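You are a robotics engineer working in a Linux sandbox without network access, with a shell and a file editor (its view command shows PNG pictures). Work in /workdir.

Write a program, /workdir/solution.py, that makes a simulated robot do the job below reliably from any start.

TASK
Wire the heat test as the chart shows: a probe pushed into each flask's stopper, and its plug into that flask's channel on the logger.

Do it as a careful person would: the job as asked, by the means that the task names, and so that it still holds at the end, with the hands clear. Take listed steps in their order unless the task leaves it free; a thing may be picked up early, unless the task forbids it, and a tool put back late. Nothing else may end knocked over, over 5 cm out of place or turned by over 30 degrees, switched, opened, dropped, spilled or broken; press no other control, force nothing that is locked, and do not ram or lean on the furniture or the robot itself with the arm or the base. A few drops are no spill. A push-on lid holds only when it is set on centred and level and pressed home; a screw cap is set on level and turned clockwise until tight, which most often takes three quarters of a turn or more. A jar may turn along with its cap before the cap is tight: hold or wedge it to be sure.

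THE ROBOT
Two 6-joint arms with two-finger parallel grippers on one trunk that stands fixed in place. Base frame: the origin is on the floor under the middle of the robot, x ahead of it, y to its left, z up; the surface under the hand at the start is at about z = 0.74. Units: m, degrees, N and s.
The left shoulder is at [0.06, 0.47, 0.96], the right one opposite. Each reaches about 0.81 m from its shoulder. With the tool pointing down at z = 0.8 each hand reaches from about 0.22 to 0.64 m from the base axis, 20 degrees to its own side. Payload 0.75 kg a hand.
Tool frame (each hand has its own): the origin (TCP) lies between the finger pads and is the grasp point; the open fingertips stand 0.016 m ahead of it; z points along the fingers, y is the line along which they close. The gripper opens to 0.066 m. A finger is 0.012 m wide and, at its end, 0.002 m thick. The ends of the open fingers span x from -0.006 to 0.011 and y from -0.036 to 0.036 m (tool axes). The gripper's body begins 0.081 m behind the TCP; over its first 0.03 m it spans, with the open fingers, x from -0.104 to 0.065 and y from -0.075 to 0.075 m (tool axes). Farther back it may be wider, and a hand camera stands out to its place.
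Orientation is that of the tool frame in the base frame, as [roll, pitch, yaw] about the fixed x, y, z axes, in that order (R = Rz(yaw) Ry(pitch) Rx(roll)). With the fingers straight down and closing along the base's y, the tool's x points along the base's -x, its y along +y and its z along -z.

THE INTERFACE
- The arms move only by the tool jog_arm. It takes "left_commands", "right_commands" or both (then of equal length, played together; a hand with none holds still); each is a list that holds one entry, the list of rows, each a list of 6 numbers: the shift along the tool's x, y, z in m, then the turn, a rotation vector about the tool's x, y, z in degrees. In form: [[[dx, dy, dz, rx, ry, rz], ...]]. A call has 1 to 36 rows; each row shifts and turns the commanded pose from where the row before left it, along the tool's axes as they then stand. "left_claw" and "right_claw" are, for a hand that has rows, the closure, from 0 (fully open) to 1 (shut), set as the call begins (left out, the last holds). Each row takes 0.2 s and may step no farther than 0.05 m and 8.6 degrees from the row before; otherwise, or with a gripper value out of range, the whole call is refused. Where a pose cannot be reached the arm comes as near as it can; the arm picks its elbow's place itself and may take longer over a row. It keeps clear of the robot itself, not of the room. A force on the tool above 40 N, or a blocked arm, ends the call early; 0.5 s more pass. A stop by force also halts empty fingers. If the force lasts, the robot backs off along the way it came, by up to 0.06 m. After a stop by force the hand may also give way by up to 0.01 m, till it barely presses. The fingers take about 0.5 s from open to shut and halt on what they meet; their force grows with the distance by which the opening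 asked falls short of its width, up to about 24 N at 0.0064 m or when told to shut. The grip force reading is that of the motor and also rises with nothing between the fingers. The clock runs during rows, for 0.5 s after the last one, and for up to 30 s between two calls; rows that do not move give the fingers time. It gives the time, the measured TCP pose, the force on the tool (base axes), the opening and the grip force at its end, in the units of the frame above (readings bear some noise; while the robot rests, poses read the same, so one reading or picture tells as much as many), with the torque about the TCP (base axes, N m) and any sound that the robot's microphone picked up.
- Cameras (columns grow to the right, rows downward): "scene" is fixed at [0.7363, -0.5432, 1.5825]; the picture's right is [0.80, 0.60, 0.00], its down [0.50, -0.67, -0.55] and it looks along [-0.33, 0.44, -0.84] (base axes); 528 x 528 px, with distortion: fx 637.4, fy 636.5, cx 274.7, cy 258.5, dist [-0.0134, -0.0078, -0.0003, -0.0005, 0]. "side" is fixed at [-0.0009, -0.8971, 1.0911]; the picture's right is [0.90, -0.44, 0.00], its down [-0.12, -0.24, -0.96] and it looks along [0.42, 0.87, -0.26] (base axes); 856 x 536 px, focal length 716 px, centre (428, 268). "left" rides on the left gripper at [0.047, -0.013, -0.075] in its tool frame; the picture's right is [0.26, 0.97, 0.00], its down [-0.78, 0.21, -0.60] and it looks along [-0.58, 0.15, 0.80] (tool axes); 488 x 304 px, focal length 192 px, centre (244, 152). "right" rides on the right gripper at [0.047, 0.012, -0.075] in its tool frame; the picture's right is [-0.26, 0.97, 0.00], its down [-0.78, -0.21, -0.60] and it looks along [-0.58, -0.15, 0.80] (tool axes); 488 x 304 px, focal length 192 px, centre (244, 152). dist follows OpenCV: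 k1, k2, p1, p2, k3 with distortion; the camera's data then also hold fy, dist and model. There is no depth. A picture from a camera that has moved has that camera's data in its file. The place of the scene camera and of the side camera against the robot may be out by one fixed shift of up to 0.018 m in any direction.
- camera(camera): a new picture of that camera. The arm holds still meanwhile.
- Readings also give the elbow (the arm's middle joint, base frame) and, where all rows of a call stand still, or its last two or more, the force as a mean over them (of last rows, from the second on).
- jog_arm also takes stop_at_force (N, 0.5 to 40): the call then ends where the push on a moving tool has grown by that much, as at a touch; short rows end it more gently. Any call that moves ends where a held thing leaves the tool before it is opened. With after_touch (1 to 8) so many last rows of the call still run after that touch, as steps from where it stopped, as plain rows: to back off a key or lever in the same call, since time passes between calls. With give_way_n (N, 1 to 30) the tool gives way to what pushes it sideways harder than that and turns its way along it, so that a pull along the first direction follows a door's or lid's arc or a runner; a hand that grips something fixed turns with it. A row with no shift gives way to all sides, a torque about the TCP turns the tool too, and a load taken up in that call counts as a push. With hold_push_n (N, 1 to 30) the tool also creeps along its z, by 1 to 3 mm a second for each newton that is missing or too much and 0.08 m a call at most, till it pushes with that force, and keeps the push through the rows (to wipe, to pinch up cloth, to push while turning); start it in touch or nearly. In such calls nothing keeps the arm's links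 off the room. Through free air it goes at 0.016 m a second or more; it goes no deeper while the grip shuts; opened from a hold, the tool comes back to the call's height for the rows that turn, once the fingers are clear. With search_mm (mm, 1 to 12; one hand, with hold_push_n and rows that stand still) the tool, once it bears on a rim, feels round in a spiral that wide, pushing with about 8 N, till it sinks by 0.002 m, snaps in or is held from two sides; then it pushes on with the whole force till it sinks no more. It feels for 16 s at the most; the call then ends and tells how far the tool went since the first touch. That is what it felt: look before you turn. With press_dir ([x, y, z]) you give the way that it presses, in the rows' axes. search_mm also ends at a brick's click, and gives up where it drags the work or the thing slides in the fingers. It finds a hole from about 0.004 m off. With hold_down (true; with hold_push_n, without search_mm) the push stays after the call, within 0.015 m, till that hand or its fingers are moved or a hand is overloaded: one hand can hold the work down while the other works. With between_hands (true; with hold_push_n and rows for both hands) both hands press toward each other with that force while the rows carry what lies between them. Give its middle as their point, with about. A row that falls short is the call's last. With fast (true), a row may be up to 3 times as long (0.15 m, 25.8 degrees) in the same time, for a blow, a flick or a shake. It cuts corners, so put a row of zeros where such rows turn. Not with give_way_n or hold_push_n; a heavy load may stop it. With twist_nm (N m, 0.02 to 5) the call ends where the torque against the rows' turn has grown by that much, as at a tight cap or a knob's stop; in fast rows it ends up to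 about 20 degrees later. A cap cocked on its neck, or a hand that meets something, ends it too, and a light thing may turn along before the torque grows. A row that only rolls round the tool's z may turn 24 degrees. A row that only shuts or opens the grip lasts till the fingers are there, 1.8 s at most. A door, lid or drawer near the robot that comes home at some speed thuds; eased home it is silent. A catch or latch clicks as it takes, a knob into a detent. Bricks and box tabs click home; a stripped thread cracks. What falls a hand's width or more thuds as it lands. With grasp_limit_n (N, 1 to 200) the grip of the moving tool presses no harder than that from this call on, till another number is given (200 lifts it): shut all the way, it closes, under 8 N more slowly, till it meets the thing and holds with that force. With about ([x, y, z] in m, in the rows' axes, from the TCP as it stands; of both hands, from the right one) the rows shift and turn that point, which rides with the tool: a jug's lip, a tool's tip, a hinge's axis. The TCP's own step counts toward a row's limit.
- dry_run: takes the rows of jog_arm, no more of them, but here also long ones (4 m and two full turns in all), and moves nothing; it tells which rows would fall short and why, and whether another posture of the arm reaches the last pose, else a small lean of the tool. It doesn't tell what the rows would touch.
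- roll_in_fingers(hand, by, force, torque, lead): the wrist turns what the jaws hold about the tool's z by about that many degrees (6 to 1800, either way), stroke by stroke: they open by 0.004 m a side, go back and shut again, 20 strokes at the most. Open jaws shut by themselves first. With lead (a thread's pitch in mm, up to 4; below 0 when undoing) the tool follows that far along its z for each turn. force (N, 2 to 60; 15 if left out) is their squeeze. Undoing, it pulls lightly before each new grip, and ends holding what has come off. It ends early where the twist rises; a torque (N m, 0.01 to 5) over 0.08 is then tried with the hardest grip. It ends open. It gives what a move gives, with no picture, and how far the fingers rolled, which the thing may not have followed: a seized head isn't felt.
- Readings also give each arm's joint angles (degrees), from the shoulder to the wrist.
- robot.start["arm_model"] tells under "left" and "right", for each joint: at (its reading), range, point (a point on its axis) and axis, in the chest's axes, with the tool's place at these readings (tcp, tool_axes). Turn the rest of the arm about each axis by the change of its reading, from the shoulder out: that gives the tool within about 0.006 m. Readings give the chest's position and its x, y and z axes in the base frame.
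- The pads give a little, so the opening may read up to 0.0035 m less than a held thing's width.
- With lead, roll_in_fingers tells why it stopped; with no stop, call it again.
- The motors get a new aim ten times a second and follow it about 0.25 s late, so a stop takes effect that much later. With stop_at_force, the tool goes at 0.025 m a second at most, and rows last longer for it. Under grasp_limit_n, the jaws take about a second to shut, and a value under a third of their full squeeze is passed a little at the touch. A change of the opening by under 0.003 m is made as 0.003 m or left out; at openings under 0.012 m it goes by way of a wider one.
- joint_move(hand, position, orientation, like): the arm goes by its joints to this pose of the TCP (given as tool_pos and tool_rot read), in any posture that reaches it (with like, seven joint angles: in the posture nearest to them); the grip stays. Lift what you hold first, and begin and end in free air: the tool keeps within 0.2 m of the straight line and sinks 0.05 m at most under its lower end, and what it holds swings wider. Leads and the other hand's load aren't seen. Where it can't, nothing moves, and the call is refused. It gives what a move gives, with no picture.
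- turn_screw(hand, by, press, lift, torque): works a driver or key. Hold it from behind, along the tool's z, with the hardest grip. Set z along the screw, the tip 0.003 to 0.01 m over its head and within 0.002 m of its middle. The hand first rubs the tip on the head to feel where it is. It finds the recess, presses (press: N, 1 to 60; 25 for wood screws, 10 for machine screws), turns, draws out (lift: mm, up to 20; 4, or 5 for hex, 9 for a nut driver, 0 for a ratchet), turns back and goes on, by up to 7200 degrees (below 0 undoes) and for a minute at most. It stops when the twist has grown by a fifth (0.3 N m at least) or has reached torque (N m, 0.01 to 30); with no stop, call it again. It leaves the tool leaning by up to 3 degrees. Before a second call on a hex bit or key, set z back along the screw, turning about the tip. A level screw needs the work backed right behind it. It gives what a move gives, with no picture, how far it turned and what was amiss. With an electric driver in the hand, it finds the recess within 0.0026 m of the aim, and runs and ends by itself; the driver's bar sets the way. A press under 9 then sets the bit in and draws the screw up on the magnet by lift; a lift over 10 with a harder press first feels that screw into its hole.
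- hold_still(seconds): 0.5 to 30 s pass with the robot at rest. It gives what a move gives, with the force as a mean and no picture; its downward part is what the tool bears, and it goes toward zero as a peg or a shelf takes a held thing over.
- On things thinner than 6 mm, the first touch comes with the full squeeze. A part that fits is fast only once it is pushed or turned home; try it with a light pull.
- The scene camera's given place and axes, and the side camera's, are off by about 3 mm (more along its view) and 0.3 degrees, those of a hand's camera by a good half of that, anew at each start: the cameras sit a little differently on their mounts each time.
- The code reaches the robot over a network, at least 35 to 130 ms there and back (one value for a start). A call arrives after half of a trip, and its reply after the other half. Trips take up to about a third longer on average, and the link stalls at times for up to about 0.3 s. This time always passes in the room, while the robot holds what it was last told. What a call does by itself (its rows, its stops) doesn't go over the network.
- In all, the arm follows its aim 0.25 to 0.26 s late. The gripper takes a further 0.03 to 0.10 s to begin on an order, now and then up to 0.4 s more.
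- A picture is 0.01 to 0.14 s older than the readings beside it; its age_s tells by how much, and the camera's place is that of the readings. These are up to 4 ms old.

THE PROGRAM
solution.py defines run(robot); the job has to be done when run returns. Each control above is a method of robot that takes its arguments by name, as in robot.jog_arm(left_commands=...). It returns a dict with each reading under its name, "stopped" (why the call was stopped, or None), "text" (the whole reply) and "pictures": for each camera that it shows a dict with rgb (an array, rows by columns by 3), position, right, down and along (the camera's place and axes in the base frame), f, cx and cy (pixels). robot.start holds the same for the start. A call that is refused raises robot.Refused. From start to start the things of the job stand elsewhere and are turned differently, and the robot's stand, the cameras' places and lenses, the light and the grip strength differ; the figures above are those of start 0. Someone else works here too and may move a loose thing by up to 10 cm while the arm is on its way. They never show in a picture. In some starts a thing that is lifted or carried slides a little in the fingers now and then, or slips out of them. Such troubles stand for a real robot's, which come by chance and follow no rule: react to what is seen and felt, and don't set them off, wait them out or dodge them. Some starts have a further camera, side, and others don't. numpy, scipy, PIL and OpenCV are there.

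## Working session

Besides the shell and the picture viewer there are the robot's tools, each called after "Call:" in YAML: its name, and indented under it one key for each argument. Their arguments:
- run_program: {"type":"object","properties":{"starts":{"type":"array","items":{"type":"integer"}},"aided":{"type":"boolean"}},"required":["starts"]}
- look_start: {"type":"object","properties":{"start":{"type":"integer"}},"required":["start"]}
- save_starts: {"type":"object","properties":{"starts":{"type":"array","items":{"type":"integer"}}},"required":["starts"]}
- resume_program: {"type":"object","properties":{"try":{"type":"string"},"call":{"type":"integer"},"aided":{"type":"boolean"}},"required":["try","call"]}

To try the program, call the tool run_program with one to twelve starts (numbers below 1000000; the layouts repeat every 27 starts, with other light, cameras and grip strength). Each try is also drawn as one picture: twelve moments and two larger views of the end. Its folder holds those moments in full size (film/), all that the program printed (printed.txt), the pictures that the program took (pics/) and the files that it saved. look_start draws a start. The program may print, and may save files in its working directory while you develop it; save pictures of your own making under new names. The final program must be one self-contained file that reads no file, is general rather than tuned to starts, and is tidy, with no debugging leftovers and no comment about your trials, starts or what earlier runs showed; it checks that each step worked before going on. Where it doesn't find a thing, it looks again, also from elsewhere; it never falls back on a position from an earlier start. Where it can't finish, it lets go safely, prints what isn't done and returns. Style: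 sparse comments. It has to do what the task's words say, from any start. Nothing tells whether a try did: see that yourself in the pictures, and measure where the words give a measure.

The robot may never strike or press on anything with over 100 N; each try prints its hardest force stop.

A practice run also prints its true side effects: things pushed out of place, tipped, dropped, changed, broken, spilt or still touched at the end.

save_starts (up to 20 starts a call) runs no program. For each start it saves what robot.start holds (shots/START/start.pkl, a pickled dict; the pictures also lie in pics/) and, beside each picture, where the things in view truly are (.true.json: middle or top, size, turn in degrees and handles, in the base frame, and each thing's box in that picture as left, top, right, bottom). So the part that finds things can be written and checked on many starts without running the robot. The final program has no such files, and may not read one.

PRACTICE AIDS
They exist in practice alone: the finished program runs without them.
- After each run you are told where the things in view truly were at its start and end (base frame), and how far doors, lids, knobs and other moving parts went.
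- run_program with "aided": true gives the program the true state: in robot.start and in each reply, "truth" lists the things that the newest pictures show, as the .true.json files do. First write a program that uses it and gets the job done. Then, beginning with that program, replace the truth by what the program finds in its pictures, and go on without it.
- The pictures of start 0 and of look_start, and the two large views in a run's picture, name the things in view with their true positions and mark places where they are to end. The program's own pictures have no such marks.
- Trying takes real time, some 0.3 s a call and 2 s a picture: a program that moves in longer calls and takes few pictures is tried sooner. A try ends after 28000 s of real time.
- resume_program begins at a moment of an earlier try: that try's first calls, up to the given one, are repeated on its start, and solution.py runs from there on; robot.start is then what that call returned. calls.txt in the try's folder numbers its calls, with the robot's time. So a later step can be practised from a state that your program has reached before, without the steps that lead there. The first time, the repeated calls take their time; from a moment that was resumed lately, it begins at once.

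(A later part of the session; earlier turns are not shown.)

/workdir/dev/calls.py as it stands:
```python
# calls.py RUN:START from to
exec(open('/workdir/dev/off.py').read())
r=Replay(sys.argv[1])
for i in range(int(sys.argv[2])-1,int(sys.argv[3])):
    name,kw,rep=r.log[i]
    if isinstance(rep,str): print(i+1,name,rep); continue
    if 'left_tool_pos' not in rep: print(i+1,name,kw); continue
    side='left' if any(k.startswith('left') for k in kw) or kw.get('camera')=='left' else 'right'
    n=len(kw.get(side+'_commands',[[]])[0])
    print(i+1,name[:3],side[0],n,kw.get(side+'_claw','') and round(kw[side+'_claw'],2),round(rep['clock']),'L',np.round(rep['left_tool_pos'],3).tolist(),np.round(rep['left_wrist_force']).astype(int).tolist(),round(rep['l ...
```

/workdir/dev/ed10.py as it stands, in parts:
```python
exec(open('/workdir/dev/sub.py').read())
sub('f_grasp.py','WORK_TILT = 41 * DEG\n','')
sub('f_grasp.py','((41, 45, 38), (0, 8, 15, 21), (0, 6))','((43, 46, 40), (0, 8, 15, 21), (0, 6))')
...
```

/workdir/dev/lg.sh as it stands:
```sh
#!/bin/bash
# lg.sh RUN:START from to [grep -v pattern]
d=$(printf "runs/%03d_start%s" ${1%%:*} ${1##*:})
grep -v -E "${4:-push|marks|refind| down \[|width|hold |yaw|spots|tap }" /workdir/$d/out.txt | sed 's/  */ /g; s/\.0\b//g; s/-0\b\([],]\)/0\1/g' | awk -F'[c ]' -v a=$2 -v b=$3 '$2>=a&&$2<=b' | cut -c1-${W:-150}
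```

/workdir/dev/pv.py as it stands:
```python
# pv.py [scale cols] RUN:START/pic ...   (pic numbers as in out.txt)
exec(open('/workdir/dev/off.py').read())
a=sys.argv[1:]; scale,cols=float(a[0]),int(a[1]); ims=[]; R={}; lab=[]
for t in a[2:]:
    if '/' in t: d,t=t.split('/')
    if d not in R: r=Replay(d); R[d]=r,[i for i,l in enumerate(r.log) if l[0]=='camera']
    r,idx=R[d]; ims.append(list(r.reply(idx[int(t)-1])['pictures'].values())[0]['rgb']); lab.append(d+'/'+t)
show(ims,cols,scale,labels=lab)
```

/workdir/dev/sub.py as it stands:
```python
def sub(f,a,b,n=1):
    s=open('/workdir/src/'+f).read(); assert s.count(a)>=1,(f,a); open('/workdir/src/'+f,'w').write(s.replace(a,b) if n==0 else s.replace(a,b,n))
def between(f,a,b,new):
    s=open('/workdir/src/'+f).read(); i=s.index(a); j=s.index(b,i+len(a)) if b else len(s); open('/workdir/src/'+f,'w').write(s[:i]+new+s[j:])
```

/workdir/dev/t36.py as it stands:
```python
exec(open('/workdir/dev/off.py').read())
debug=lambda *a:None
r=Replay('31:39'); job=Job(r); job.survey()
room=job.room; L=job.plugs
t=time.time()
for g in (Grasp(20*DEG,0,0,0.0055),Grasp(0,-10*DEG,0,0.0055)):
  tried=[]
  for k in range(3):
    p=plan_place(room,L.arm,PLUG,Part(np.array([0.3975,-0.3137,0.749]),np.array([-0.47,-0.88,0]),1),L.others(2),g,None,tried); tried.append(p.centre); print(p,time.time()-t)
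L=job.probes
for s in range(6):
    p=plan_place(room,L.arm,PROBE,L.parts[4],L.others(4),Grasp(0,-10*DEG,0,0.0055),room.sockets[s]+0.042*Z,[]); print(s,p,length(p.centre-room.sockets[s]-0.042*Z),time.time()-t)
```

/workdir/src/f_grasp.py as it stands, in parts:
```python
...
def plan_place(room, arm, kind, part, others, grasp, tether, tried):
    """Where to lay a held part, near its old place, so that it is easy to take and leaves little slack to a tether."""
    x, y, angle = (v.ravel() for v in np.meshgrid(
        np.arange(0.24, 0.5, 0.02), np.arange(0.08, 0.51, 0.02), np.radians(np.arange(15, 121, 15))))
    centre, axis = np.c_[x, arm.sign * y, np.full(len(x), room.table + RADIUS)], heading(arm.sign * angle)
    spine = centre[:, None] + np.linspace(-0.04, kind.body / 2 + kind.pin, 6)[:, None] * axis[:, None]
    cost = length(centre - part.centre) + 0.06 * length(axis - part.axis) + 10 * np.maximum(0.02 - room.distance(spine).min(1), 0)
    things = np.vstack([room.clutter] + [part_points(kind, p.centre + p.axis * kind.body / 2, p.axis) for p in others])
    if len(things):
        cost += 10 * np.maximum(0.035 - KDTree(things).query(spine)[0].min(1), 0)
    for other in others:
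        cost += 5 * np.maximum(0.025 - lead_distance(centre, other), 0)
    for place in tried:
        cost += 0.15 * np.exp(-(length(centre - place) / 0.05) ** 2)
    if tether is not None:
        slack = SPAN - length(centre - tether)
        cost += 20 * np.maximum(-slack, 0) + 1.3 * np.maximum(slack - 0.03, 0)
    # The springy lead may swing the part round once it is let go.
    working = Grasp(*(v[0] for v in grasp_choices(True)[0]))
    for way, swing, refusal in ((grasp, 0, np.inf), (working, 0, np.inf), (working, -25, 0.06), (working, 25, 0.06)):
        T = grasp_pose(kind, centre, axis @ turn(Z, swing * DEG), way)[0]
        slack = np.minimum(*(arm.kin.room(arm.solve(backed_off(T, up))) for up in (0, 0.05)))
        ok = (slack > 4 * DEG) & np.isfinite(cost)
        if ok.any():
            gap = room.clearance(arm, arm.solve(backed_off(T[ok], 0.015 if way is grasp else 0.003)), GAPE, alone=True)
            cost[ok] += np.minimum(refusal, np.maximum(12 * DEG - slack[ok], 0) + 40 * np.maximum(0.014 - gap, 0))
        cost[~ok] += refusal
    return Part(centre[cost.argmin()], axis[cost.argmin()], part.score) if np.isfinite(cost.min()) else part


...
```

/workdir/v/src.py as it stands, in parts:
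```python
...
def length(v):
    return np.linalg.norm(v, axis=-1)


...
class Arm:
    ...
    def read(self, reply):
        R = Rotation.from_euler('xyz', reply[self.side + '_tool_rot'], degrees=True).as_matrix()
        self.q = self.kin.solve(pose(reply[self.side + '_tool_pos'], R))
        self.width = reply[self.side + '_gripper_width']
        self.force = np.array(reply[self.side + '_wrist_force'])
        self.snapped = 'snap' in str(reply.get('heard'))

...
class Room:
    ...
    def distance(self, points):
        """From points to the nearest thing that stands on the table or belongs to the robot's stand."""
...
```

```bash
cd /workdir && cat > dev/ed11.py <<'EOF'
exec(open('/workdir/dev/sub.py').read())
sub('f_grasp.py','(working, -25, 0.06), (working, 25, 0.06)','(working, -25, 0.12), (working, 25, 0.12)')
sub('f_grasp.py','''    cost = length(centre - part.centre) + 0.06 * length(axis - part.axis) + 10 * np.maximum(0.02 - room.distance(spine).min(1), 0)
''','''    cost = length(centre - part.centre) + 0.02 * length(axis - part.axis) + 0.08 * length(axis - arm.sign * Y)
    cost += 10 * np.maximum(0.02 - room.distance(spine).min(1), 0)
''')
EOF
python3 dev/ed11.py; OMP_NUM_THREADS=1 python3 dev/t36.py | cut -c1-100; python3 build.py dev
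```

```text
Part(centre=array([ 0.42  , -0.32  ,  0.7493]), axis=array([ 0.5  , -0.866, -0.   ]), score=1) 2.161
Part(centre=array([ 0.32  , -0.32  ,  0.7493]), axis=array([ 0., -1., -0.]), score=1) 4.199717998504
Part(centre=array([ 0.4   , -0.24  ,  0.7493]), axis=array([ 0.866, -0.5  , -0.   ]), score=1) 6.320
Part(centre=array([ 0.42  , -0.32  ,  0.7493]), axis=array([ 0.5  , -0.866, -0.   ]), score=1) 8.155
Part(centre=array([ 0.3   , -0.34  ,  0.7493]), axis=array([-0.5  , -0.866, -0.   ]), score=1) 10.06
Part(centre=array([ 0.4   , -0.24  ,  0.7493]), axis=array([ 0.866, -0.5  , -0.   ]), score=1) 11.92
0 Part(centre=array([0.36  , 0.48  , 0.7493]), axis=array([0.2588, 0.9659, 0.    ]), score=np.float6
1 Part(centre=array([0.36  , 0.46  , 0.7493]), axis=array([0.2588, 0.9659, 0.    ]), score=np.float6
2 Part(centre=array([0.36  , 0.44  , 0.7493]), axis=array([0.2588, 0.9659, 0.    ]), score=np.float6
3 Part(centre=array([0.34  , 0.4   , 0.7493]), axis=array([0.2588, 0.9659, 0.    ]), score=np.float6
4 Part(centre=array([0.32  , 0.3   , 0.7493]), axis=array([0., 1., 0.]), score=np.float64(0.93415687
5 Part(centre=array([0.32  , 0.3   , 0.7493]), axis=array([0., 1., 0.]), score=np.float64(0.93415687
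```

Call:
run_program:
  starts: [44,45,46,48,49,51,52,53]
  aided: true

```text
start 44: the program ran to its end; ended at 1114 s after 882 calls; force stops 0; side effects: none; picture: runs/032_start44/film.png
truly, at the start (base frame, m): probe lead middle [0.278, -0.073, 0.743]; temperature probe middle [0.264, 0.271, 0.747], turned 2.0 degrees; logger plug middle [0.285, -0.395, 0.747], turned -178.0 degrees; probe lead middle [0.319, -0.008, 0.743]; temperature probe middle [0.317, 0.324, 0.747], turned 0.0 degrees; logger plug middle [0.317, -0.319, 0.747], turned 180.0 degrees; probe lead middle [0.364, -0.075, 0.743]; temperature probe middle [0.353, 0.269, 0.747], turned 2.0 degrees; logger plug middle [0.371, -0.398, 0.747], turned -179.0 degrees; probe lead middle [0.399, -0.008, 0.743]; temperature probe middle [0.397, 0.324, 0.747], turned 0.0 degrees; logger plug middle [0.397, -0.319, 0.747], turned 180.0 degrees; probe lead middle [0.446, -0.081, 0.743]; temperature probe middle [0.476, 0.262, 0.747], turned -6.0 degrees; logger plug middle [0.411, -0.402, 0.747], turned 174.0 degrees; test flask middle [0.545, 0.168, 0.839], turned -90.0 degrees
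truly, at the end (base frame, m): probe lead middle [0.512, -0.022, 0.875]; temperature probe middle [0.545, 0.168, 0.931], turned 65.0 degrees; logger plug middle [0.508, -0.245, 0.804], turned 149.0 degrees; probe lead middle [0.522, -0.006, 0.864]; temperature probe middle [0.545, 0.036, 0.931], turned 67.0 degrees; logger plug middle [0.507, -0.169, 0.804], turned 168.0 degrees; probe lead middle [0.517, 0.112, 0.868]; temperature probe middle [0.545, 0.299, 0.931], turned 42.0 degrees; logger plug middle [0.506, -0.131, 0.804], turned 164.0 degrees; probe lead middle [0.53, 0.063, 0.85]; temperature probe middle [0.545, 0.102, 0.932], turned 41.0 degrees; logger plug middle [0.506, -0.093, 0.804], turned 169.0 degrees; probe lead middle [0.526, 0.123, 0.836]; temperature probe middle [0.545, 0.234, 0.931], turned 16.0 degrees; logger plug middle [0.506, -0.055, 0.804], turned 164.0 degrees; flask cup middle [0.39, 0.535, 0.76], turned -90.0 degrees
[c800 p144] Trying again with the probe for socket 3: a probe lies where it cannot be gripped.
[c882 p156] All leads are wired as the chart shows.

start 45: the program ran to its end; ended at 1171 s after 917 calls; force stops 0; side effects: none; picture: runs/032_start45/film.png
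truly, at the start (base frame, m): probe lead middle [0.209, 0.091, 0.743]; temperature probe middle [0.211, 0.435, 0.747], turned -1.0 degrees; logger plug middle [0.202, -0.232, 0.747], turned 179.0 degrees; probe lead middle [0.295, -0.045, 0.743]; temperature probe middle [0.266, 0.285, 0.747], turned 5.0 degrees; logger plug middle [0.318, -0.355, 0.747], turned -175.0 degrees; probe lead middle [0.431, -0.037, 0.742]; temperature probe middle [0.427, 0.307, 0.747], turned 1.0 degrees; logger plug middle [0.433, -0.36, 0.747], turned -179.0 degrees; probe lead middle [0.345, 0.052, 0.743]; temperature probe middle [0.342, 0.384, 0.747], turned 0.0 degrees; logger plug middle [0.343, -0.259, 0.747], turned -180.0 degrees; probe lead middle [0.387, 0.032, 0.743]; temperature probe middle [0.38, 0.376, 0.747], turned 1.0 degrees; logger plug middle [0.387, -0.291, 0.747], turned -179.0 degrees; temperature logger middle [0.488, -0.107, 0.765], turned -88.0 degrees
truly, at the end (base frame, m): probe lead middle [0.46, 0.035, 0.863]; temperature probe middle [0.495, 0.218, 0.931], turned 66.0 degrees; logger plug middle [0.458, -0.203, 0.804], turned 158.0 degrees; probe lead middle [0.455, 0.017, 0.851]; temperature probe middle [0.495, 0.086, 0.931], turned 110.0 degrees; logger plug middle [0.455, -0.127, 0.804], turned 169.0 degrees; probe lead middle [0.471, 0.162, 0.832]; temperature probe middle [0.495, 0.284, 0.931], turned -19.0 degrees; logger plug middle [0.451, -0.014, 0.804], turned 168.0 degrees; probe lead middle [0.472, 0.143, 0.897]; temperature probe middle [0.495, 0.35, 0.931], turned 36.0 degrees; logger plug middle [0.453, -0.09, 0.804], turned 169.0 degrees; probe lead middle [0.459, 0.108, 0.845]; temperature probe middle [0.495, 0.152, 0.931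], turned -14.0 degrees; logger plug middle [0.452, -0.052, 0.804], turned -149.0 degrees; test flask middle [0.495, 0.35, 0.839], turned -90.0 degrees
[c917 p156] All leads are wired as the chart shows.

start 46: the program ran to its end; ended at 1462 s after 1156 calls; force stops 2, the hardest at 40 N; side effects: none; picture: runs/032_start46/film.png
truly, at the start (base frame, m): probe lead middle [0.227, 0.009, 0.743]; temperature probe middle [0.226, 0.353, 0.747], turned 0.0 degrees; logger plug middle [0.222, -0.314, 0.747], turned 180.0 degrees; probe lead middle [0.269, 0.042, 0.743]; temperature probe middle [0.267, 0.374, 0.747], turned 0.0 degrees; logger plug middle [0.267, -0.269, 0.747], turned 180.0 degrees; probe lead middle [0.311, 0.017, 0.743]; temperature probe middle [0.311, 0.361, 0.747], turned 0.0 degrees; logger plug middle [0.309, -0.306, 0.747], turned 180.0 degrees; probe lead middle [0.349, 0.042, 0.743]; temperature probe middle [0.347, 0.374, 0.747], turned 0.0 degrees; logger plug middle [0.347, -0.269, 0.747], turned 180.0 degrees; probe lead middle [0.388, -0.04, 0.743]; temperature probe middle [0.416, 0.303, 0.747], turned -5.0 degrees; logger plug middle [0.356, -0.362, 0.747], turned 175.0 degrees; test flask middle [0.495, 0.152, 0.839], turned -90.0 degrees
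truly, at the end (base frame, m): probe lead middle [0.463, 0.018, 0.868]; temperature probe middle [0.495, 0.218, 0.931], turned 111.0 degrees; logger plug middle [0.481, -0.224, 0.804], turned 155.0 degrees; probe lead middle [0.457, 0.022, 0.854]; temperature probe middle [0.495, 0.086, 0.931], turned 102.0 degrees; logger plug middle [0.47, -0.149, 0.804], turned 175.0 degrees; probe lead middle [0.465, 0.139, 0.88]; temperature probe middle [0.495, 0.349, 0.931], turned -13.0 degrees; logger plug middle [0.465, -0.112, 0.804], turned 170.0 degrees; probe lead middle [0.469, 0.087, 0.851]; temperature probe middle [0.495, 0.152, 0.931], turned 24.0 degrees; logger plug middle [0.459, -0.074, 0.804], turned 169.0 degrees; probe lead middle [0.472, 0.2, 0.872]; temperature probe middle [0.495, 0.284, 0.931], turned 74.0 degrees; logger plug middle [0.454, -0.036, 0.804], turned 160.0 degrees; test flask middle [0.495, 0.35, 0.839], turned -91.0 degrees
[c361 p82] Trying again with the plug for socket 4: the left arm was stopped (stopped in row 1 (left hand): the force on the tool 
[c484 p101] Trying again with the plug for socket 6: a plug is not where it was.
[c531 p113] Trying again with the plug for socket 6: the left arm was stopped (stopped in row 1 (left hand): the force on the tool
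[c960 p191] Trying again with the probe for socket 3: a probe did not find its opening.
[c1017 p210] Trying again with the probe for socket 3: a probe did not find its opening.
[c1073 p229] Trying again with the probe for socket 3: a probe did not find its opening.
[c1156 p241] All leads are wired as the chart shows.

start 48: the program ran to its end; ended at 1414 s after 1106 calls; force stops 0; side effects: none; picture: runs/032_start48/film.png
truly, at the start (base frame, m): probe lead middle [0.222, -0.001, 0.743]; temperature probe middle [0.225, 0.343, 0.747], turned -1.0 degrees; logger plug middle [0.214, -0.324, 0.747], turned 179.0 degrees; probe lead middle [0.266, 0.007, 0.743]; temperature probe middle [0.271, 0.339, 0.747], turned -1.0 degrees; logger plug middle [0.258, -0.304, 0.747], turned 179.0 degrees; probe lead middle [0.308, -0.008, 0.743]; temperature probe middle [0.307, 0.336, 0.747], turned 0.0 degrees; logger plug middle [0.307, -0.331, 0.747], turned 180.0 degrees; probe lead middle [0.35, 0.002, 0.743]; temperature probe middle [0.344, 0.334, 0.747], turned 1.0 degrees; logger plug middle [0.352, -0.309, 0.747], turned -179.0 degrees; probe lead middle [0.391, -0.008, 0.743]; temperature probe middle [0.387, 0.336, 0.747], turned 0.0 degrees; logger plug middle [0.387, -0.331, 0.747], turned 180.0 degrees; test flask middle [0.495, 0.102, 0.839], turned -90.0 degrees
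truly, at the end (base frame, m): probe lead middle [0.458, -0.025, 0.861]; temperature probe middle [0.496, 0.168, 0.931], turned 112.0 degrees; logger plug middle [0.464, -0.283, 0.804], turned 154.0 degrees; probe lead middle [0.448, -0.048, 0.844]; temperature probe middle [0.495, 0.036, 0.931], turned 74.0 degrees; logger plug middle [0.457, -0.208, 0.804], turned 160.0 degrees; probe lead middle [0.455, 0.083, 0.876]; temperature probe middle [0.495, 0.299, 0.931], turned 62.0 degrees; logger plug middle [0.454, -0.17, 0.804], turned 170.0 degrees; probe lead middle [0.451, 0.028, 0.844]; temperature probe middle [0.495, 0.102, 0.931], turned 6.0 degrees; logger plug middle [0.45, -0.132, 0.804], turned -163.0 degrees; probe lead middle [0.453, 0.12, 0.874]; temperature probe middle [0.495, 0.234, 0.931], turned -45.0 degrees; logger plug middle [0.447, -0.094, 0.805], turned 159.0 degrees; flask cup middle [0.34, 0.535, 0.76], turned -90.0 degrees
[c560 p117] Trying again with the plug for socket 6: a plug did not find its opening.
[c1106 p186] All leads are wired as the chart shows.

start 49: the program ran to its end; ended at 1707 s after 1379 calls; force stops 0; side effects: none; picture: runs/032_start49/film.png
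truly, at the start (base frame, m): probe lead middle [0.238, -0.072, 0.743]; temperature probe middle [0.219, 0.272, 0.747], turned 3.0 degrees; logger plug middle [0.252, -0.394, 0.747], turned -177.0 degrees; probe lead middle [0.262, 0.05, 0.743]; temperature probe middle [0.267, 0.382, 0.747], turned -1.0 degrees; logger plug middle [0.255, -0.261, 0.747], turned 179.0 degrees; probe lead middle [0.384, -0.074, 0.743]; temperature probe middle [0.42, 0.267, 0.747], turned -3.0 degrees; logger plug middle [0.349, -0.395, 0.747], turned 174.0 degrees; probe lead middle [0.332, 0.063, 0.743]; temperature probe middle [0.323, 0.395, 0.747], turned 1.0 degrees; logger plug middle [0.336, -0.248, 0.747], turned -179.0 degrees; probe lead middle [0.401, 0.091, 0.743]; temperature probe middle [0.418, 0.434, 0.747], turned -3.0 degrees; logger plug middle [0.385, -0.231, 0.747], turned 177.0 degrees; test flask middle [0.495, 0.152, 0.839], turned -90.0 degrees
truly, at the end (base frame, m): probe lead middle [0.42, 0.118, 0.852]; temperature probe middle [0.495, 0.086, 0.931], turned 16.0 degrees; logger plug middle [0.307, 0.038, 0.806], turned 119.0 degrees; probe lead middle [0.33, 0.05, 0.833]; temperature probe middle [0.496, 0.152, 0.931], turned -53.0 degrees; logger plug middle [0.243, -0.141, 0.748], turned 126.0 degrees; probe lead middle [0.462, 0.243, 0.844]; temperature probe middle [0.494, 0.285, 0.931], turned 71.0 degrees; logger plug middle [0.397, 0.108, 0.809], turned 112.0 degrees; probe lead middle [0.435, 0.225, 0.86]; temperature probe middle [0.495, 0.349, 0.931], turned -4.0 degrees; logger plug middle [0.337, 0.061, 0.807], turned 117.0 degrees; probe lead middle [0.426, 0.185, 0.783]; temperature probe middle [0.255, 0.127, 0.748], turned 103.0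 degrees; logger plug middle [0.368, 0.085, 0.809], turned 165.0 degrees; test flask middle [0.495, 0.35, 0.839], turned -90.0 degrees
[c541 p116] Trying again with the plug for socket 6: a plug did not find its opening.
[c692 p147] Trying again with the plug for socket 6: a plug did not find its opening.
[c720 p154] Trying again with the plug for socket 6: the logger was not found.
[c736 p162] Trying again with the plug for socket 6: the logger was not found.
[c748 p168] Trying again with the plug for socket 6: the logger was not found.
[c760 p174] Trying again with the plug for socket 6: the logger was not found.
[c772 p180] Trying again with the plug for socket 6: the logger was not found.
[c784 p186] Trying again with the plug for socket 6: the logger was not found.
[c1074 p228] Trying again with the probe for socket 1:

start 51: the program ran to its end; ended at 1085 s after 893 calls; force stops 0; side effects: none; picture: runs/032_start51/film.png
truly, at the start (base frame, m): probe lead middle [0.225, -0.049, 0.743]; temperature probe middle [0.23, 0.295, 0.747], turned -1.0 degrees; logger plug middle [0.216, -0.372, 0.747], turned 179.0 degrees; probe lead middle [0.267, -0.003, 0.743]; temperature probe middle [0.269, 0.329, 0.747], turned -1.0 degrees; logger plug middle [0.263, -0.314, 0.747], turned 179.0 degrees; probe lead middle [0.305, -0.016, 0.743]; temperature probe middle [0.307, 0.328, 0.747], turned -1.0 degrees; logger plug middle [0.3, -0.339, 0.747], turned 179.0 degrees; probe lead middle [0.349, -0.008, 0.743]; temperature probe middle [0.347, 0.324, 0.747], turned 0.0 degrees; logger plug middle [0.347, -0.319, 0.747], turned 180.0 degrees; probe lead middle [0.42, 0.055, 0.743]; temperature probe middle [0.435, 0.399, 0.747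], turned -3.0 degrees; logger plug middle [0.4, -0.267, 0.747], turned 177.0 degrees; test flask middle [0.495, 0.102, 0.839], turned -90.0 degrees
truly, at the end (base frame, m): probe lead middle [0.474, -0.042, 0.875]; temperature probe middle [0.495, 0.167, 0.934], turned 65.0 degrees; logger plug middle [0.481, -0.284, 0.804], turned 149.0 degrees; probe lead middle [0.475, -0.041, 0.858]; temperature probe middle [0.495, 0.036, 0.931], turned 25.0 degrees; logger plug middle [0.484, -0.208, 0.804], turned 166.0 degrees; probe lead middle [0.477, 0.08, 0.883]; temperature probe middle [0.495, 0.3, 0.931], turned 72.0 degrees; logger plug middle [0.485, -0.17, 0.804], turned 161.0 degrees; probe lead middle [0.479, 0.084, 0.859]; temperature probe middle [0.495, 0.234, 0.931], turned 57.0 degrees; logger plug middle [0.486, -0.132, 0.804], turned 165.0 degrees; probe lead middle [0.455, 0.091, 0.868]; temperature probe middle [0.495, 0.102, 0.931], turned -113.0 degrees; logger plug middle [0.488, -0.094, 0.804], turned 163.0 degrees; flask cup middle [0.34, 0.535, 0.76], turned -90.0 degrees
[c893 p153] All leads are wired as the chart shows.

start 52: the program ran to its end; ended at 1277 s after 967 calls; force stops 0; side effects: none; picture: runs/032_start52/film.png
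truly, at the start (base frame, m): probe lead middle [0.265, 0.126, 0.743]; temperature probe middle [0.267, 0.47, 0.747], turned -1.0 degrees; logger plug middle [0.259, -0.197, 0.747], turned 179.0 degrees; probe lead middle [0.286, 0.029, 0.743]; temperature probe middle [0.309, 0.36, 0.747], turned -4.0 degrees; logger plug middle [0.262, -0.281, 0.747], turned 176.0 degrees; probe lead middle [0.348, 0.09, 0.743]; temperature probe middle [0.35, 0.435, 0.747], turned -1.0 degrees; logger plug middle [0.343, -0.232, 0.747], turned 179.0 degrees; probe lead middle [0.443, 0.168, 0.743]; temperature probe middle [0.491, 0.496, 0.747], turned -8.0 degrees; logger plug middle [0.395, -0.14, 0.747], turned 171.0 degrees; probe lead middle [0.457, 0.017, 0.743]; temperature probe middle [0.482, 0.36, 0.747], turned -6.0 degrees; logger plug middle [0.427, -0.305, 0.747], turned 175.0 degrees; temperature logger middle [0.523, -0.057, 0.765], turned -93.0 degrees
truly, at the end (base frame, m): probe lead middle [0.501, 0.089, 0.866]; temperature probe middle [0.545, 0.268, 0.931], turned 165.0 degrees; logger plug middle [0.485, -0.151, 0.804], turned 157.0 degrees; probe lead middle [0.504, 0.087, 0.857]; temperature probe middle [0.545, 0.136, 0.931], turned 55.0 degrees; logger plug middle [0.489, -0.075, 0.804], turned 165.0 degrees; probe lead middle [0.511, 0.201, 0.867]; temperature probe middle [0.545, 0.4, 0.931], turned 70.0 degrees; logger plug middle [0.49, -0.037, 0.804], turned 165.0 degrees; probe lead middle [0.506, 0.166, 0.87]; temperature probe middle [0.545, 0.202, 0.931], turned 23.0 degrees; logger plug middle [0.492, 0.001, 0.804], turned 176.0 degrees; probe lead middle [0.521, 0.222, 0.841]; temperature probe middle [0.545, 0.334, 0.931], turned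 37.0 degrees; logger plug middle [0.494, 0.039, 0.804], turned 178.0 degrees; test flask middle [0.545, 0.4, 0.839], turned -90.0 degrees
[c56 p26] Looking again: 5 entries were seen on the chart, and 6 flasks.
[c967 p179] All leads are wired as the chart shows.

start 53: the program ran to its end; ended at 1230 s after 1027 calls; force stops 1, the hardest at 43 N; side effects: none; picture: runs/032_start53/film.png
truly, at the start (base frame, m): probe lead middle [0.269, -0.001, 0.743]; temperature probe middle [0.258, 0.343, 0.747], turned 1.0 degrees; logger plug middle [0.275, -0.324, 0.747], turned -179.0 degrees; probe lead middle [0.32, -0.009, 0.743]; temperature probe middle [0.321, 0.323, 0.747], turned 0.0 degrees; logger plug middle [0.316, -0.32, 0.747], turned 180.0 degrees; probe lead middle [0.364, 0.007, 0.743]; temperature probe middle [0.357, 0.349, 0.747], turned 0.0 degrees; logger plug middle [0.362, -0.313, 0.747], turned -180.0 degrees; probe lead middle [0.357, -0.105, 0.743]; temperature probe middle [0.386, 0.225, 0.747], turned -4.0 degrees; logger plug middle [0.327, -0.414, 0.747], turned 174.0 degrees; probe lead middle [0.434, -0.12, 0.743]; temperature probe middle [0.434, 0.224, 0.747], turned -1.0 degrees; logger plug middle [0.427, -0.443, 0.747], turned 179.0 degrees; temperature logger middle [0.559, -0.159, 0.765], turned -87.0 degrees
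truly, at the end (base frame, m): probe lead middle [0.51, -0.008, 0.853]; temperature probe middle [0.545, 0.168, 0.931], turned 66.0 degrees; logger plug middle [0.531, -0.255, 0.804], turned 149.0 degrees; probe lead middle [0.503, -0.03, 0.844]; temperature probe middle [0.545, 0.036, 0.931], turned 22.0 degrees; logger plug middle [0.527, -0.179, 0.804], turned -157.0 degrees; probe lead middle [0.496, 0.046, 0.839]; temperature probe middle [0.545, 0.102, 0.931], turned 64.0 degrees; logger plug middle [0.522, -0.103, 0.804], turned 168.0 degrees; probe lead middle [0.524, 0.098, 0.875]; temperature probe middle [0.545, 0.3, 0.931], turned 69.0 degrees; logger plug middle [0.525, -0.141, 0.804], turned -163.0 degrees; probe lead middle [0.519, 0.091, 0.886]; temperature probe middle [0.546, 0.234, 0.931], turned 156.0 degrees; logger plug middle [0.52, -0.065, 0.805], turned 168.0 degrees; flask cup middle [0.39, 0.535, 0.76], turned -90.0 degrees
[c307 p58] Going on although the left arm was stopped (stopped in row 1 (left hand): the force on the tool passed its limit at 43 
[c1027 p160] All leads are wired as the chart shows.
```

```bash
cd /workdir; dev/lg.sh 32:49 385 730 'push|chamfer|marks|pin |hold \[|refind|down \[|width|tip at|aim' | cut -c1-120 | head -120
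```

```text
[c386 p86] logger 0.6 [-2. 0.] 0
[c386 p86] spots [[-0.7, 0.4], [-0.4, 0.7], [-1, 0.6]]
[c386 p86] lead on it (0, 0)
[c393 p86] tap [1.7 0.7 0.9] [ 0.9 -0.6 6.6]
[c396 p87] mouth [-0.7 1.5 0.9] shift 0
[c404 p87] tap [ 0.1 -1.6 -2.4] [-1.2 -0.5 4. ]
[c419 p88] seat True -0.8
[c419 p88] lay probe 0 [0.34 0.34] [0.26 0.97] 0.5
[c427 p89] scan probe 1 looks; {0: [-3, 0], 1: [-1, 0], 2: [0, 1], 3: [0, 0], 4: [0, 0]} 5
[c430 p90] logger 0.77 [2. 2.] 0
[c432 p91] scan plug 1 looks; {2: [3, -4]} 1
[c432 p91] plans 4 6
[c432 p91] == grasp plug 2 [ 0.2711 -0.2599] [-0.07 -1. ] [43. 0. 0.]
[c443 p93] partner {3: 4, 1: 3, 0: 2, 4: 0, 2: 1}
[c445 p94] yaw 0 slack [26.] gap [0.0126]
[c447 p95] scan probe 1 looks; {0: [0, 0], 1: [0, -5], 2: [0, 0], 3: [0, 0], 4: [0, -1]} 5
[c447 p95] == grasp probe 1 [0.2683 0.3609] [0.01 1. ] [20. 0. 0.]
[c456 p97] hold out [0.33 0.27 1. ] 0.03
[c457 p97] carry plug [ 0.33 -0.24 0.82] 0.61 [ 3.6 5.2 -3. ]
[c458 p97] carry plug [ 0.37 -0.23 0.86] 0.61 [ 2.6 6. -3. ]
[c459 p97] carry plug [ 0.4 -0.22 0.9 ] 0.61 [ 1.8 8.7 -1.7]
[c460 p97] carry plug [ 0.41 -0.2 0.95] 0.6 [ 0.6 13.2 -3. ]
[c461 p97] carry probe [0.3 0.34 0.8 ] 0.57 [-1.4 -0.1 -3.9]
[c462 p97] carry probe [0.32 0.32 0.84] 0.53 [ 0.1 0.4 -4.6]
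[c463 p97] carry probe [0.33 0.3 0.89] 0.51 [-1.3 0.7 -3. ]
[c464 p97] carry probe [0.34 0.28 0.94] 0.49 [ 0.5 0.3 -3.9]
[c465 p97] carry probe [0.33 0.27 0.99] 0.48 [ 0.7 -0.6 -2.8]
[c472 p100] logger 0.55 [0. 0.] 0
[c472 p100] spots [[0.3, 0.3], [0.5, 0.4], [0.2, 0.4]]
[c472 p100] lead on it (0, 0)
[c479 p103] logger 0.52 [0. 0.] 0
[c479 p103] spots [[0.5, 0.2], [0.6, 0], [0.4, 0.5]]
[c479 p103] lead on it (0, 0)
[c485 p103] tap [1.3 0.2 0.5] [-1.4 -3.2 12.1]
[c488 p104] mouth [0.1 0.4 0.5] shift -3.5
[c495 p107] logger 0.48 [0. 0.] 0
[c495 p107] spots [[0.2, -0.2], [0.9, -0.1], [0.3, -0.1]]
[c495 p107] lead on it (0, 0)
[c502 p107] tap [ 0.1 -0.9 1. ] [-4.1 -3.9 11.1]
[c505 p108] mouth [-0.4 -0. 1. ] shift -3.5
[c512 p111] logger 0.49 [0. 0.] 0
[c512 p111] spots [[0.6, -0.1], [0.7, -0.3], [0, 0]]
[c512 p111] lead on it (0, 0)
[c519 p111] tap [ 0.9 -0.4 0.6] [-5.8 -5.2 9.4]
[c522 p112] mouth [-0.1 -0.2 0.6] shift -3.5
[c529 p115] logger 0.5 [0. 0.] 0
[c529 p115] spots [[0.5, -0.2], [0.7, -0.2], [0.4, -0.1]]
[c529 p115] lead on it (0, 0)
[c538 p115] tap [ 1.4 -0.5 0.7] [-6.2 -6. 10.3]
[c541 p116] mouth [-0.1 -0. 0.7] shift -3.5
[c541 p116] Trying again with the plug for socket 6: a plug did not find its opening.
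[c541 p116] lay probe 1 [0.34 0.22] [0.26 0.97] 0.47
[c546 p116] lay plug 2 [ 0.32 -0.26] [ 0. -1.] True
[c555 p117] scan probe 1 looks; {0: [3, 17], 1: [-7, 2], 2: [0, 2], 3: [-2, 2], 4: [1, 2]} 5
[c559 p118] logger 0.76 [2. 2.] 0
[c565 p121] scan plug 3 looks; {2: [3, -26]} 1
[c565 p121] plans 4 6
[c565 p121] == grasp plug 2 [ 0.3233 -0.2861] [-1. -0.] [43. 0. 0.]
[c578 p124] yaw 0 slack [27.] gap [0.0119]
[c580 p125] scan probe 1 looks; {0: [0, 0], 1: [1, 0], 2: [0, 0], 3: [-1, 0], 4: [0, 0]} 5
[c580 p125] == grasp probe 1 [0.3338 0.2221] [0.47 0.88] [43. 0. 0.]
[c589 p127] hold out [0.33 0.27 1. ] 0.03
[c590 p127] carry probe [0.35 0.23 0.82] 0.52 [ 0.4 0.1 -3.8]
[c591 p127] carry probe [0.35 0.24 0.88] 0.53 [-0.1 0.8 -3.3]
[c592 p127] carry plug [ 0.35 -0.29 0.81] 0.54 [ 5.7 3.3 -1.5]
[c593 p127] carry plug [ 0.38 -0.29 0.84] 0.53 [ 4.7 3.8 -0.8]
[c594 p127] carry plug [ 0.41 -0.26 0.89] 0.5 [ 4.8 3.2 -2.2]
[c595 p127] carry probe [0.34 0.26 0.94] 0.52 [ 0. 0. -4.4]
[c596 p127] carry probe [0.33 0.27 1. ] 0.55 [ 0. -0.9 -3.3]
[c597 p127] carry plug [ 0.42 -0.22 0.95] 0.5 [ 3.4 5.2 -0.4]
[c604 p130] logger 0.45 [0. 0.] 0
[c604 p130] spots [[0.4, 0.4], [0.4, 0.3], [0.2, 0.4]]
[c604 p130] lead on it (0, 0)
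[c614 p130] tap [ 1.5 -1.2 -1.4] [3.2 0.3 8.9]
[c617 p131] mouth [ 2.7 0. -1.4] shift -2.5
[c624 p134] logger 0.42 [0. 0.] 0
[c624 p134] spots [[0.5, 0.3], [0.6, 0.2], [0.6, 0.1]]
[c624 p134] lead on it (0, 0)
[c632 p134] tap [ 1.9 -0.6 -1.4] [-2.4 -1.4 14. ]
[c635 p135] mouth [ 1.9 0.2 -1.4] shift -2.5
[c642 p138] logger 0.44 [0. 0.] 0
[c642 p138] spots [[0.3, 0.1], [0.5, 0], [0.4, -0.1]]
[c642 p138] lead on it (0, 0)
[c652 p138] tap [ 2.3 -1.3 -1. ] [ 0.7 1.2 12.3]
[c655 p139] mouth [ 1.5 -0.1 -1. ] shift -2.5
[c662 p142] logger 0.41 [0. 0.] 0
[c662 p142] spots [[0.5, 0.2], [0.2, -0.1], [0.4, 0.3]]
[c662 p142] lead on it (0, 0)
[c671 p142] tap [ 1.7 -0.3 -1.1] [-2.3 -3.7 10.4]
[c674 p143] mouth [ 1.7 -0.1 -1.1] shift -2.5
[c681 p146] logger 0.47 [0. 0.] 0
[c681 p146] spots [[0.9, 0.1], [0.9, 0], [0.5, 0.2]]
[c681 p146] lead on it (0, 0)
[c689 p146] tap [ 2.3 -0.5 -1. ] [-0.9 -1. 10.7]
[c692 p147] mouth [ 1.3 0.1 -1. ] shift -2.8
[c692 p147] Trying again with the plug for socket 6: a plug did not find its opening.
[c692 p147] lay probe 1 [0.3 0.2] [-0.26 0.97] 0.46
[c697 p147] lay plug 2 [ 0.32 -0.34] [ 0. -1.] True
[c708 p149] scan probe 2 looks; {0: [8, 4], 1: [-11, 5], 2: [-5, 24], 3: [-118, -251], 4: [-1, 1]} 5
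[c712 p150] logger 0.19 [46. 18.] 4
[c714 p151] logger 0.19 [46. 6.] 4
[c716 p152] logger 0.18 [46. 16.] 4
[c718 p153] logger 0.17 [46. 16.] 4
[c720 p154] logger 0.17 [42. 16.] 6
[c720 p154] Trying again with the plug for socket 6: the logger was not found.
[c726 p157] scan probe 3 looks; {0: [0, 0], 1: [-59, -32], 2: [8, 8], 3: [0, 0], 4: [1, -2]} 5
[c728 p158] logger 0.2 [46. 16.] 2
[c730 p159] logger 0.18 [46. 8.] 4
```

View /workdir/runs/032_start49/film.png

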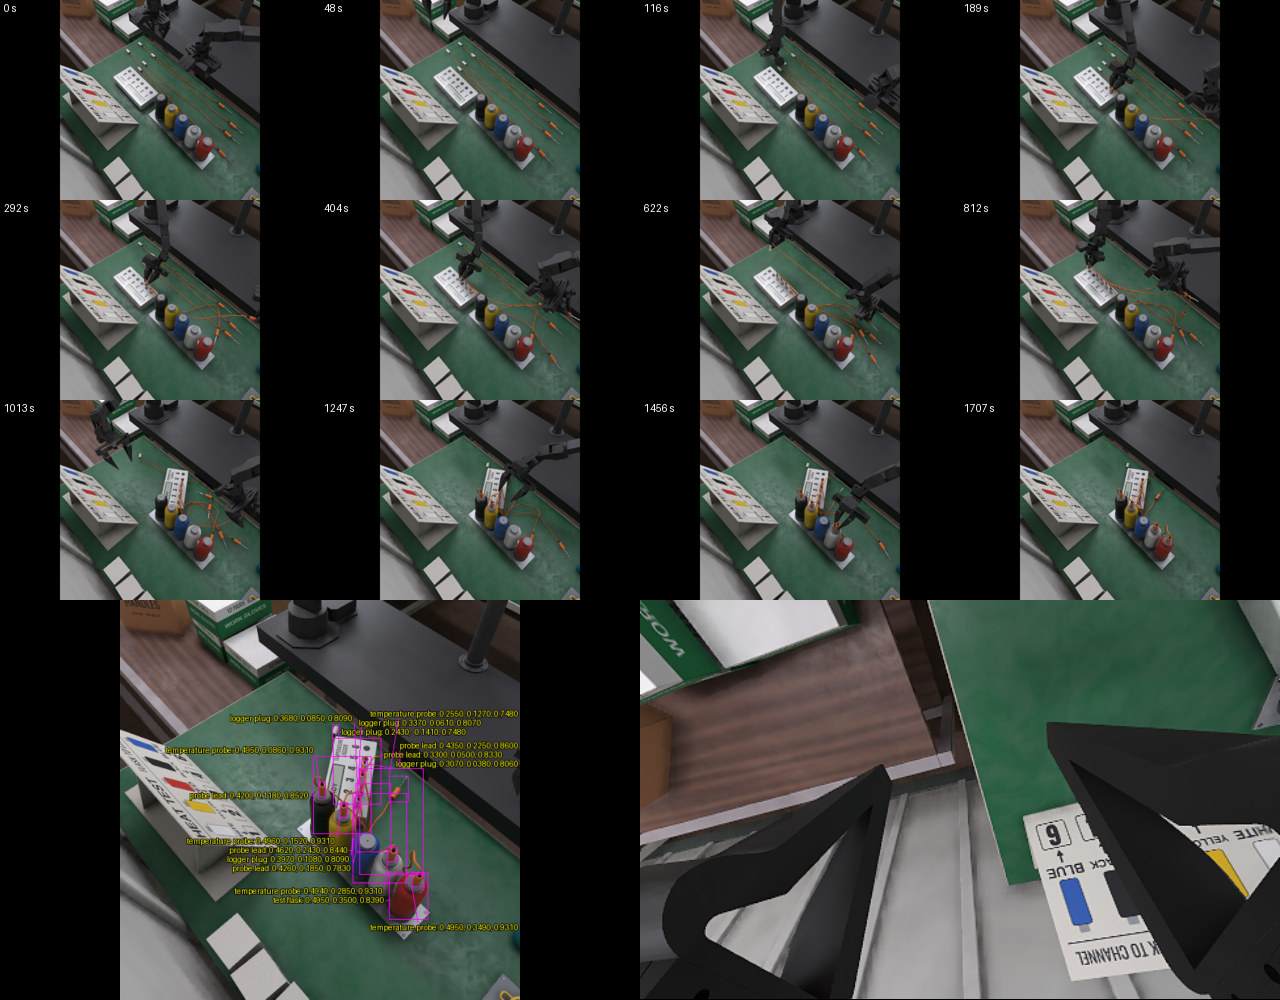

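```bash
cd /workdir && python3 dev/calls.py 32:49 688 712 | cut -c1-150; python3 dev/pv.py 1.5 3 32:49/102 104 131 147 148 149
```

```text
688 jog r 1  860 L [0.333, 0.259, 1.012] [1, -1, -1] 12.6 R [0.462, -0.234, 0.828] [-4, -5, 6] 12.6  
689 jog r 2  860 L [0.333, 0.259, 1.012] [0, -1, 0] 12.6 R [0.462, -0.234, 0.828] [-1, -1, 11] 12.6  
690 camera {'camera': 'right'}
691 jog r 2  862 L [0.333, 0.259, 1.012] [1, 0, -1] 12.6 R [0.462, -0.234, 0.828] [3, 2, 1] 12.6  
692 jog r 2  862 L [0.333, 0.259, 1.012] [1, 0, -1] 12.6 R [0.461, -0.236, 0.832] [0, 0, -5] 12.6  
693 jog l 12  867 L [0.3, 0.188, 0.791] [1, -1, 2] 12.6 R [0.462, -0.236, 0.834] [1, 0, -4] 12.6  
694 jog l 3  869 L [0.298, 0.187, 0.768] [-3, 4, 3] 12.6 R [0.462, -0.235, 0.834] [1, 0, -4] 12.6  
695 jog l 4  870 L [0.299, 0.186, 0.76] [0, -3, 6] 12.6 R [0.462, -0.235, 0.835] [-1, 0, -3] 12.6  
696 jog l 4 0.59 872 L [0.299, 0.186, 0.76] [1, 0, 0] 26.6 R [0.463, -0.235, 0.835] [0, 2, -4] 12.6  
697 jog l 6  874 L [0.299, 0.187, 0.797] [3, -6, -4] 26.6 R [0.463, -0.235, 0.836] [1, 0, -3] 12.6  
698 jog r 2  878 L [0.299, 0.188, 0.798] [3, -4, -4] 26.6 R [0.46, -0.238, 0.869] [0, -1, -5] 12.6  
699 jog r 19  882 L [0.299, 0.188, 0.798] [1, -4, -3] 26.6 R [0.325, -0.344, 0.802] [1, 0, 1] 12.6  
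700 jog r 3  883 L [0.299, 0.188, 0.799] [2, -3, -3] 26.6 R [0.326, -0.342, 0.78] [-2, -2, 2] 12.6  
701 jog r 3  884 L [0.299, 0.188, 0.799] [2, -3, -4] 26.6 R [0.327, -0.343, 0.77] [2, 2, 2] 12.6  
702 jog r 4 0.59 886 L [0.299, 0.188, 0.799] [0, -2, -2] 26.6 R [0.327, -0.343, 0.769] [0, 1, 2] 26.6  
703 jog r 5  888 L [0.299, 0.188, 0.799] [2, -3, -3] 26.6 R [0.326, -0.343, 0.808] [3, 3, -3] 26.6  
704 jog l 4 0.0 889 L [0.299, 0.188, 0.799] [2, -3, -3] 65.5 R [0.325, -0.343, 0.808] [2, 2, -4] 26.6  
705 jog l 7  891 L [0.322, 0.298, 0.955] [6, -16, -7] 65.9 R [0.324, -0.342, 0.809] [-2, 1, -4] 26.6  
706 camera {'camera': 'left'}
707 jog l 3  896 L [0.333, 0.39, 0.959] [4, -6, -2] 65.5 R [0.324, -0.343, 0.809] [1, 2, -3] 26.6  
708 camera {'camera': 'left'}
709 jog r 4 0.0 901 L [0.333, 0.391, 0.958] [4, -7, -3] 65.5 R [0.324, -0.343, 0.81] [1, 0, -2] 65.9  
710 jog r 2  902 L [0.333, 0.391, 0.958] [3, -6, -3] 65.5 R [0.321, -0.344, 0.849] [0, -1, -4] 65.9  
711 jog r 29  908 L [0.332, 0.391, 0.958] [2, -6, -4] 65.5 R [0.532, -0.114, 1.004] [-8, -4, -2] 65.9  
712 camera {'camera': 'right'}
```

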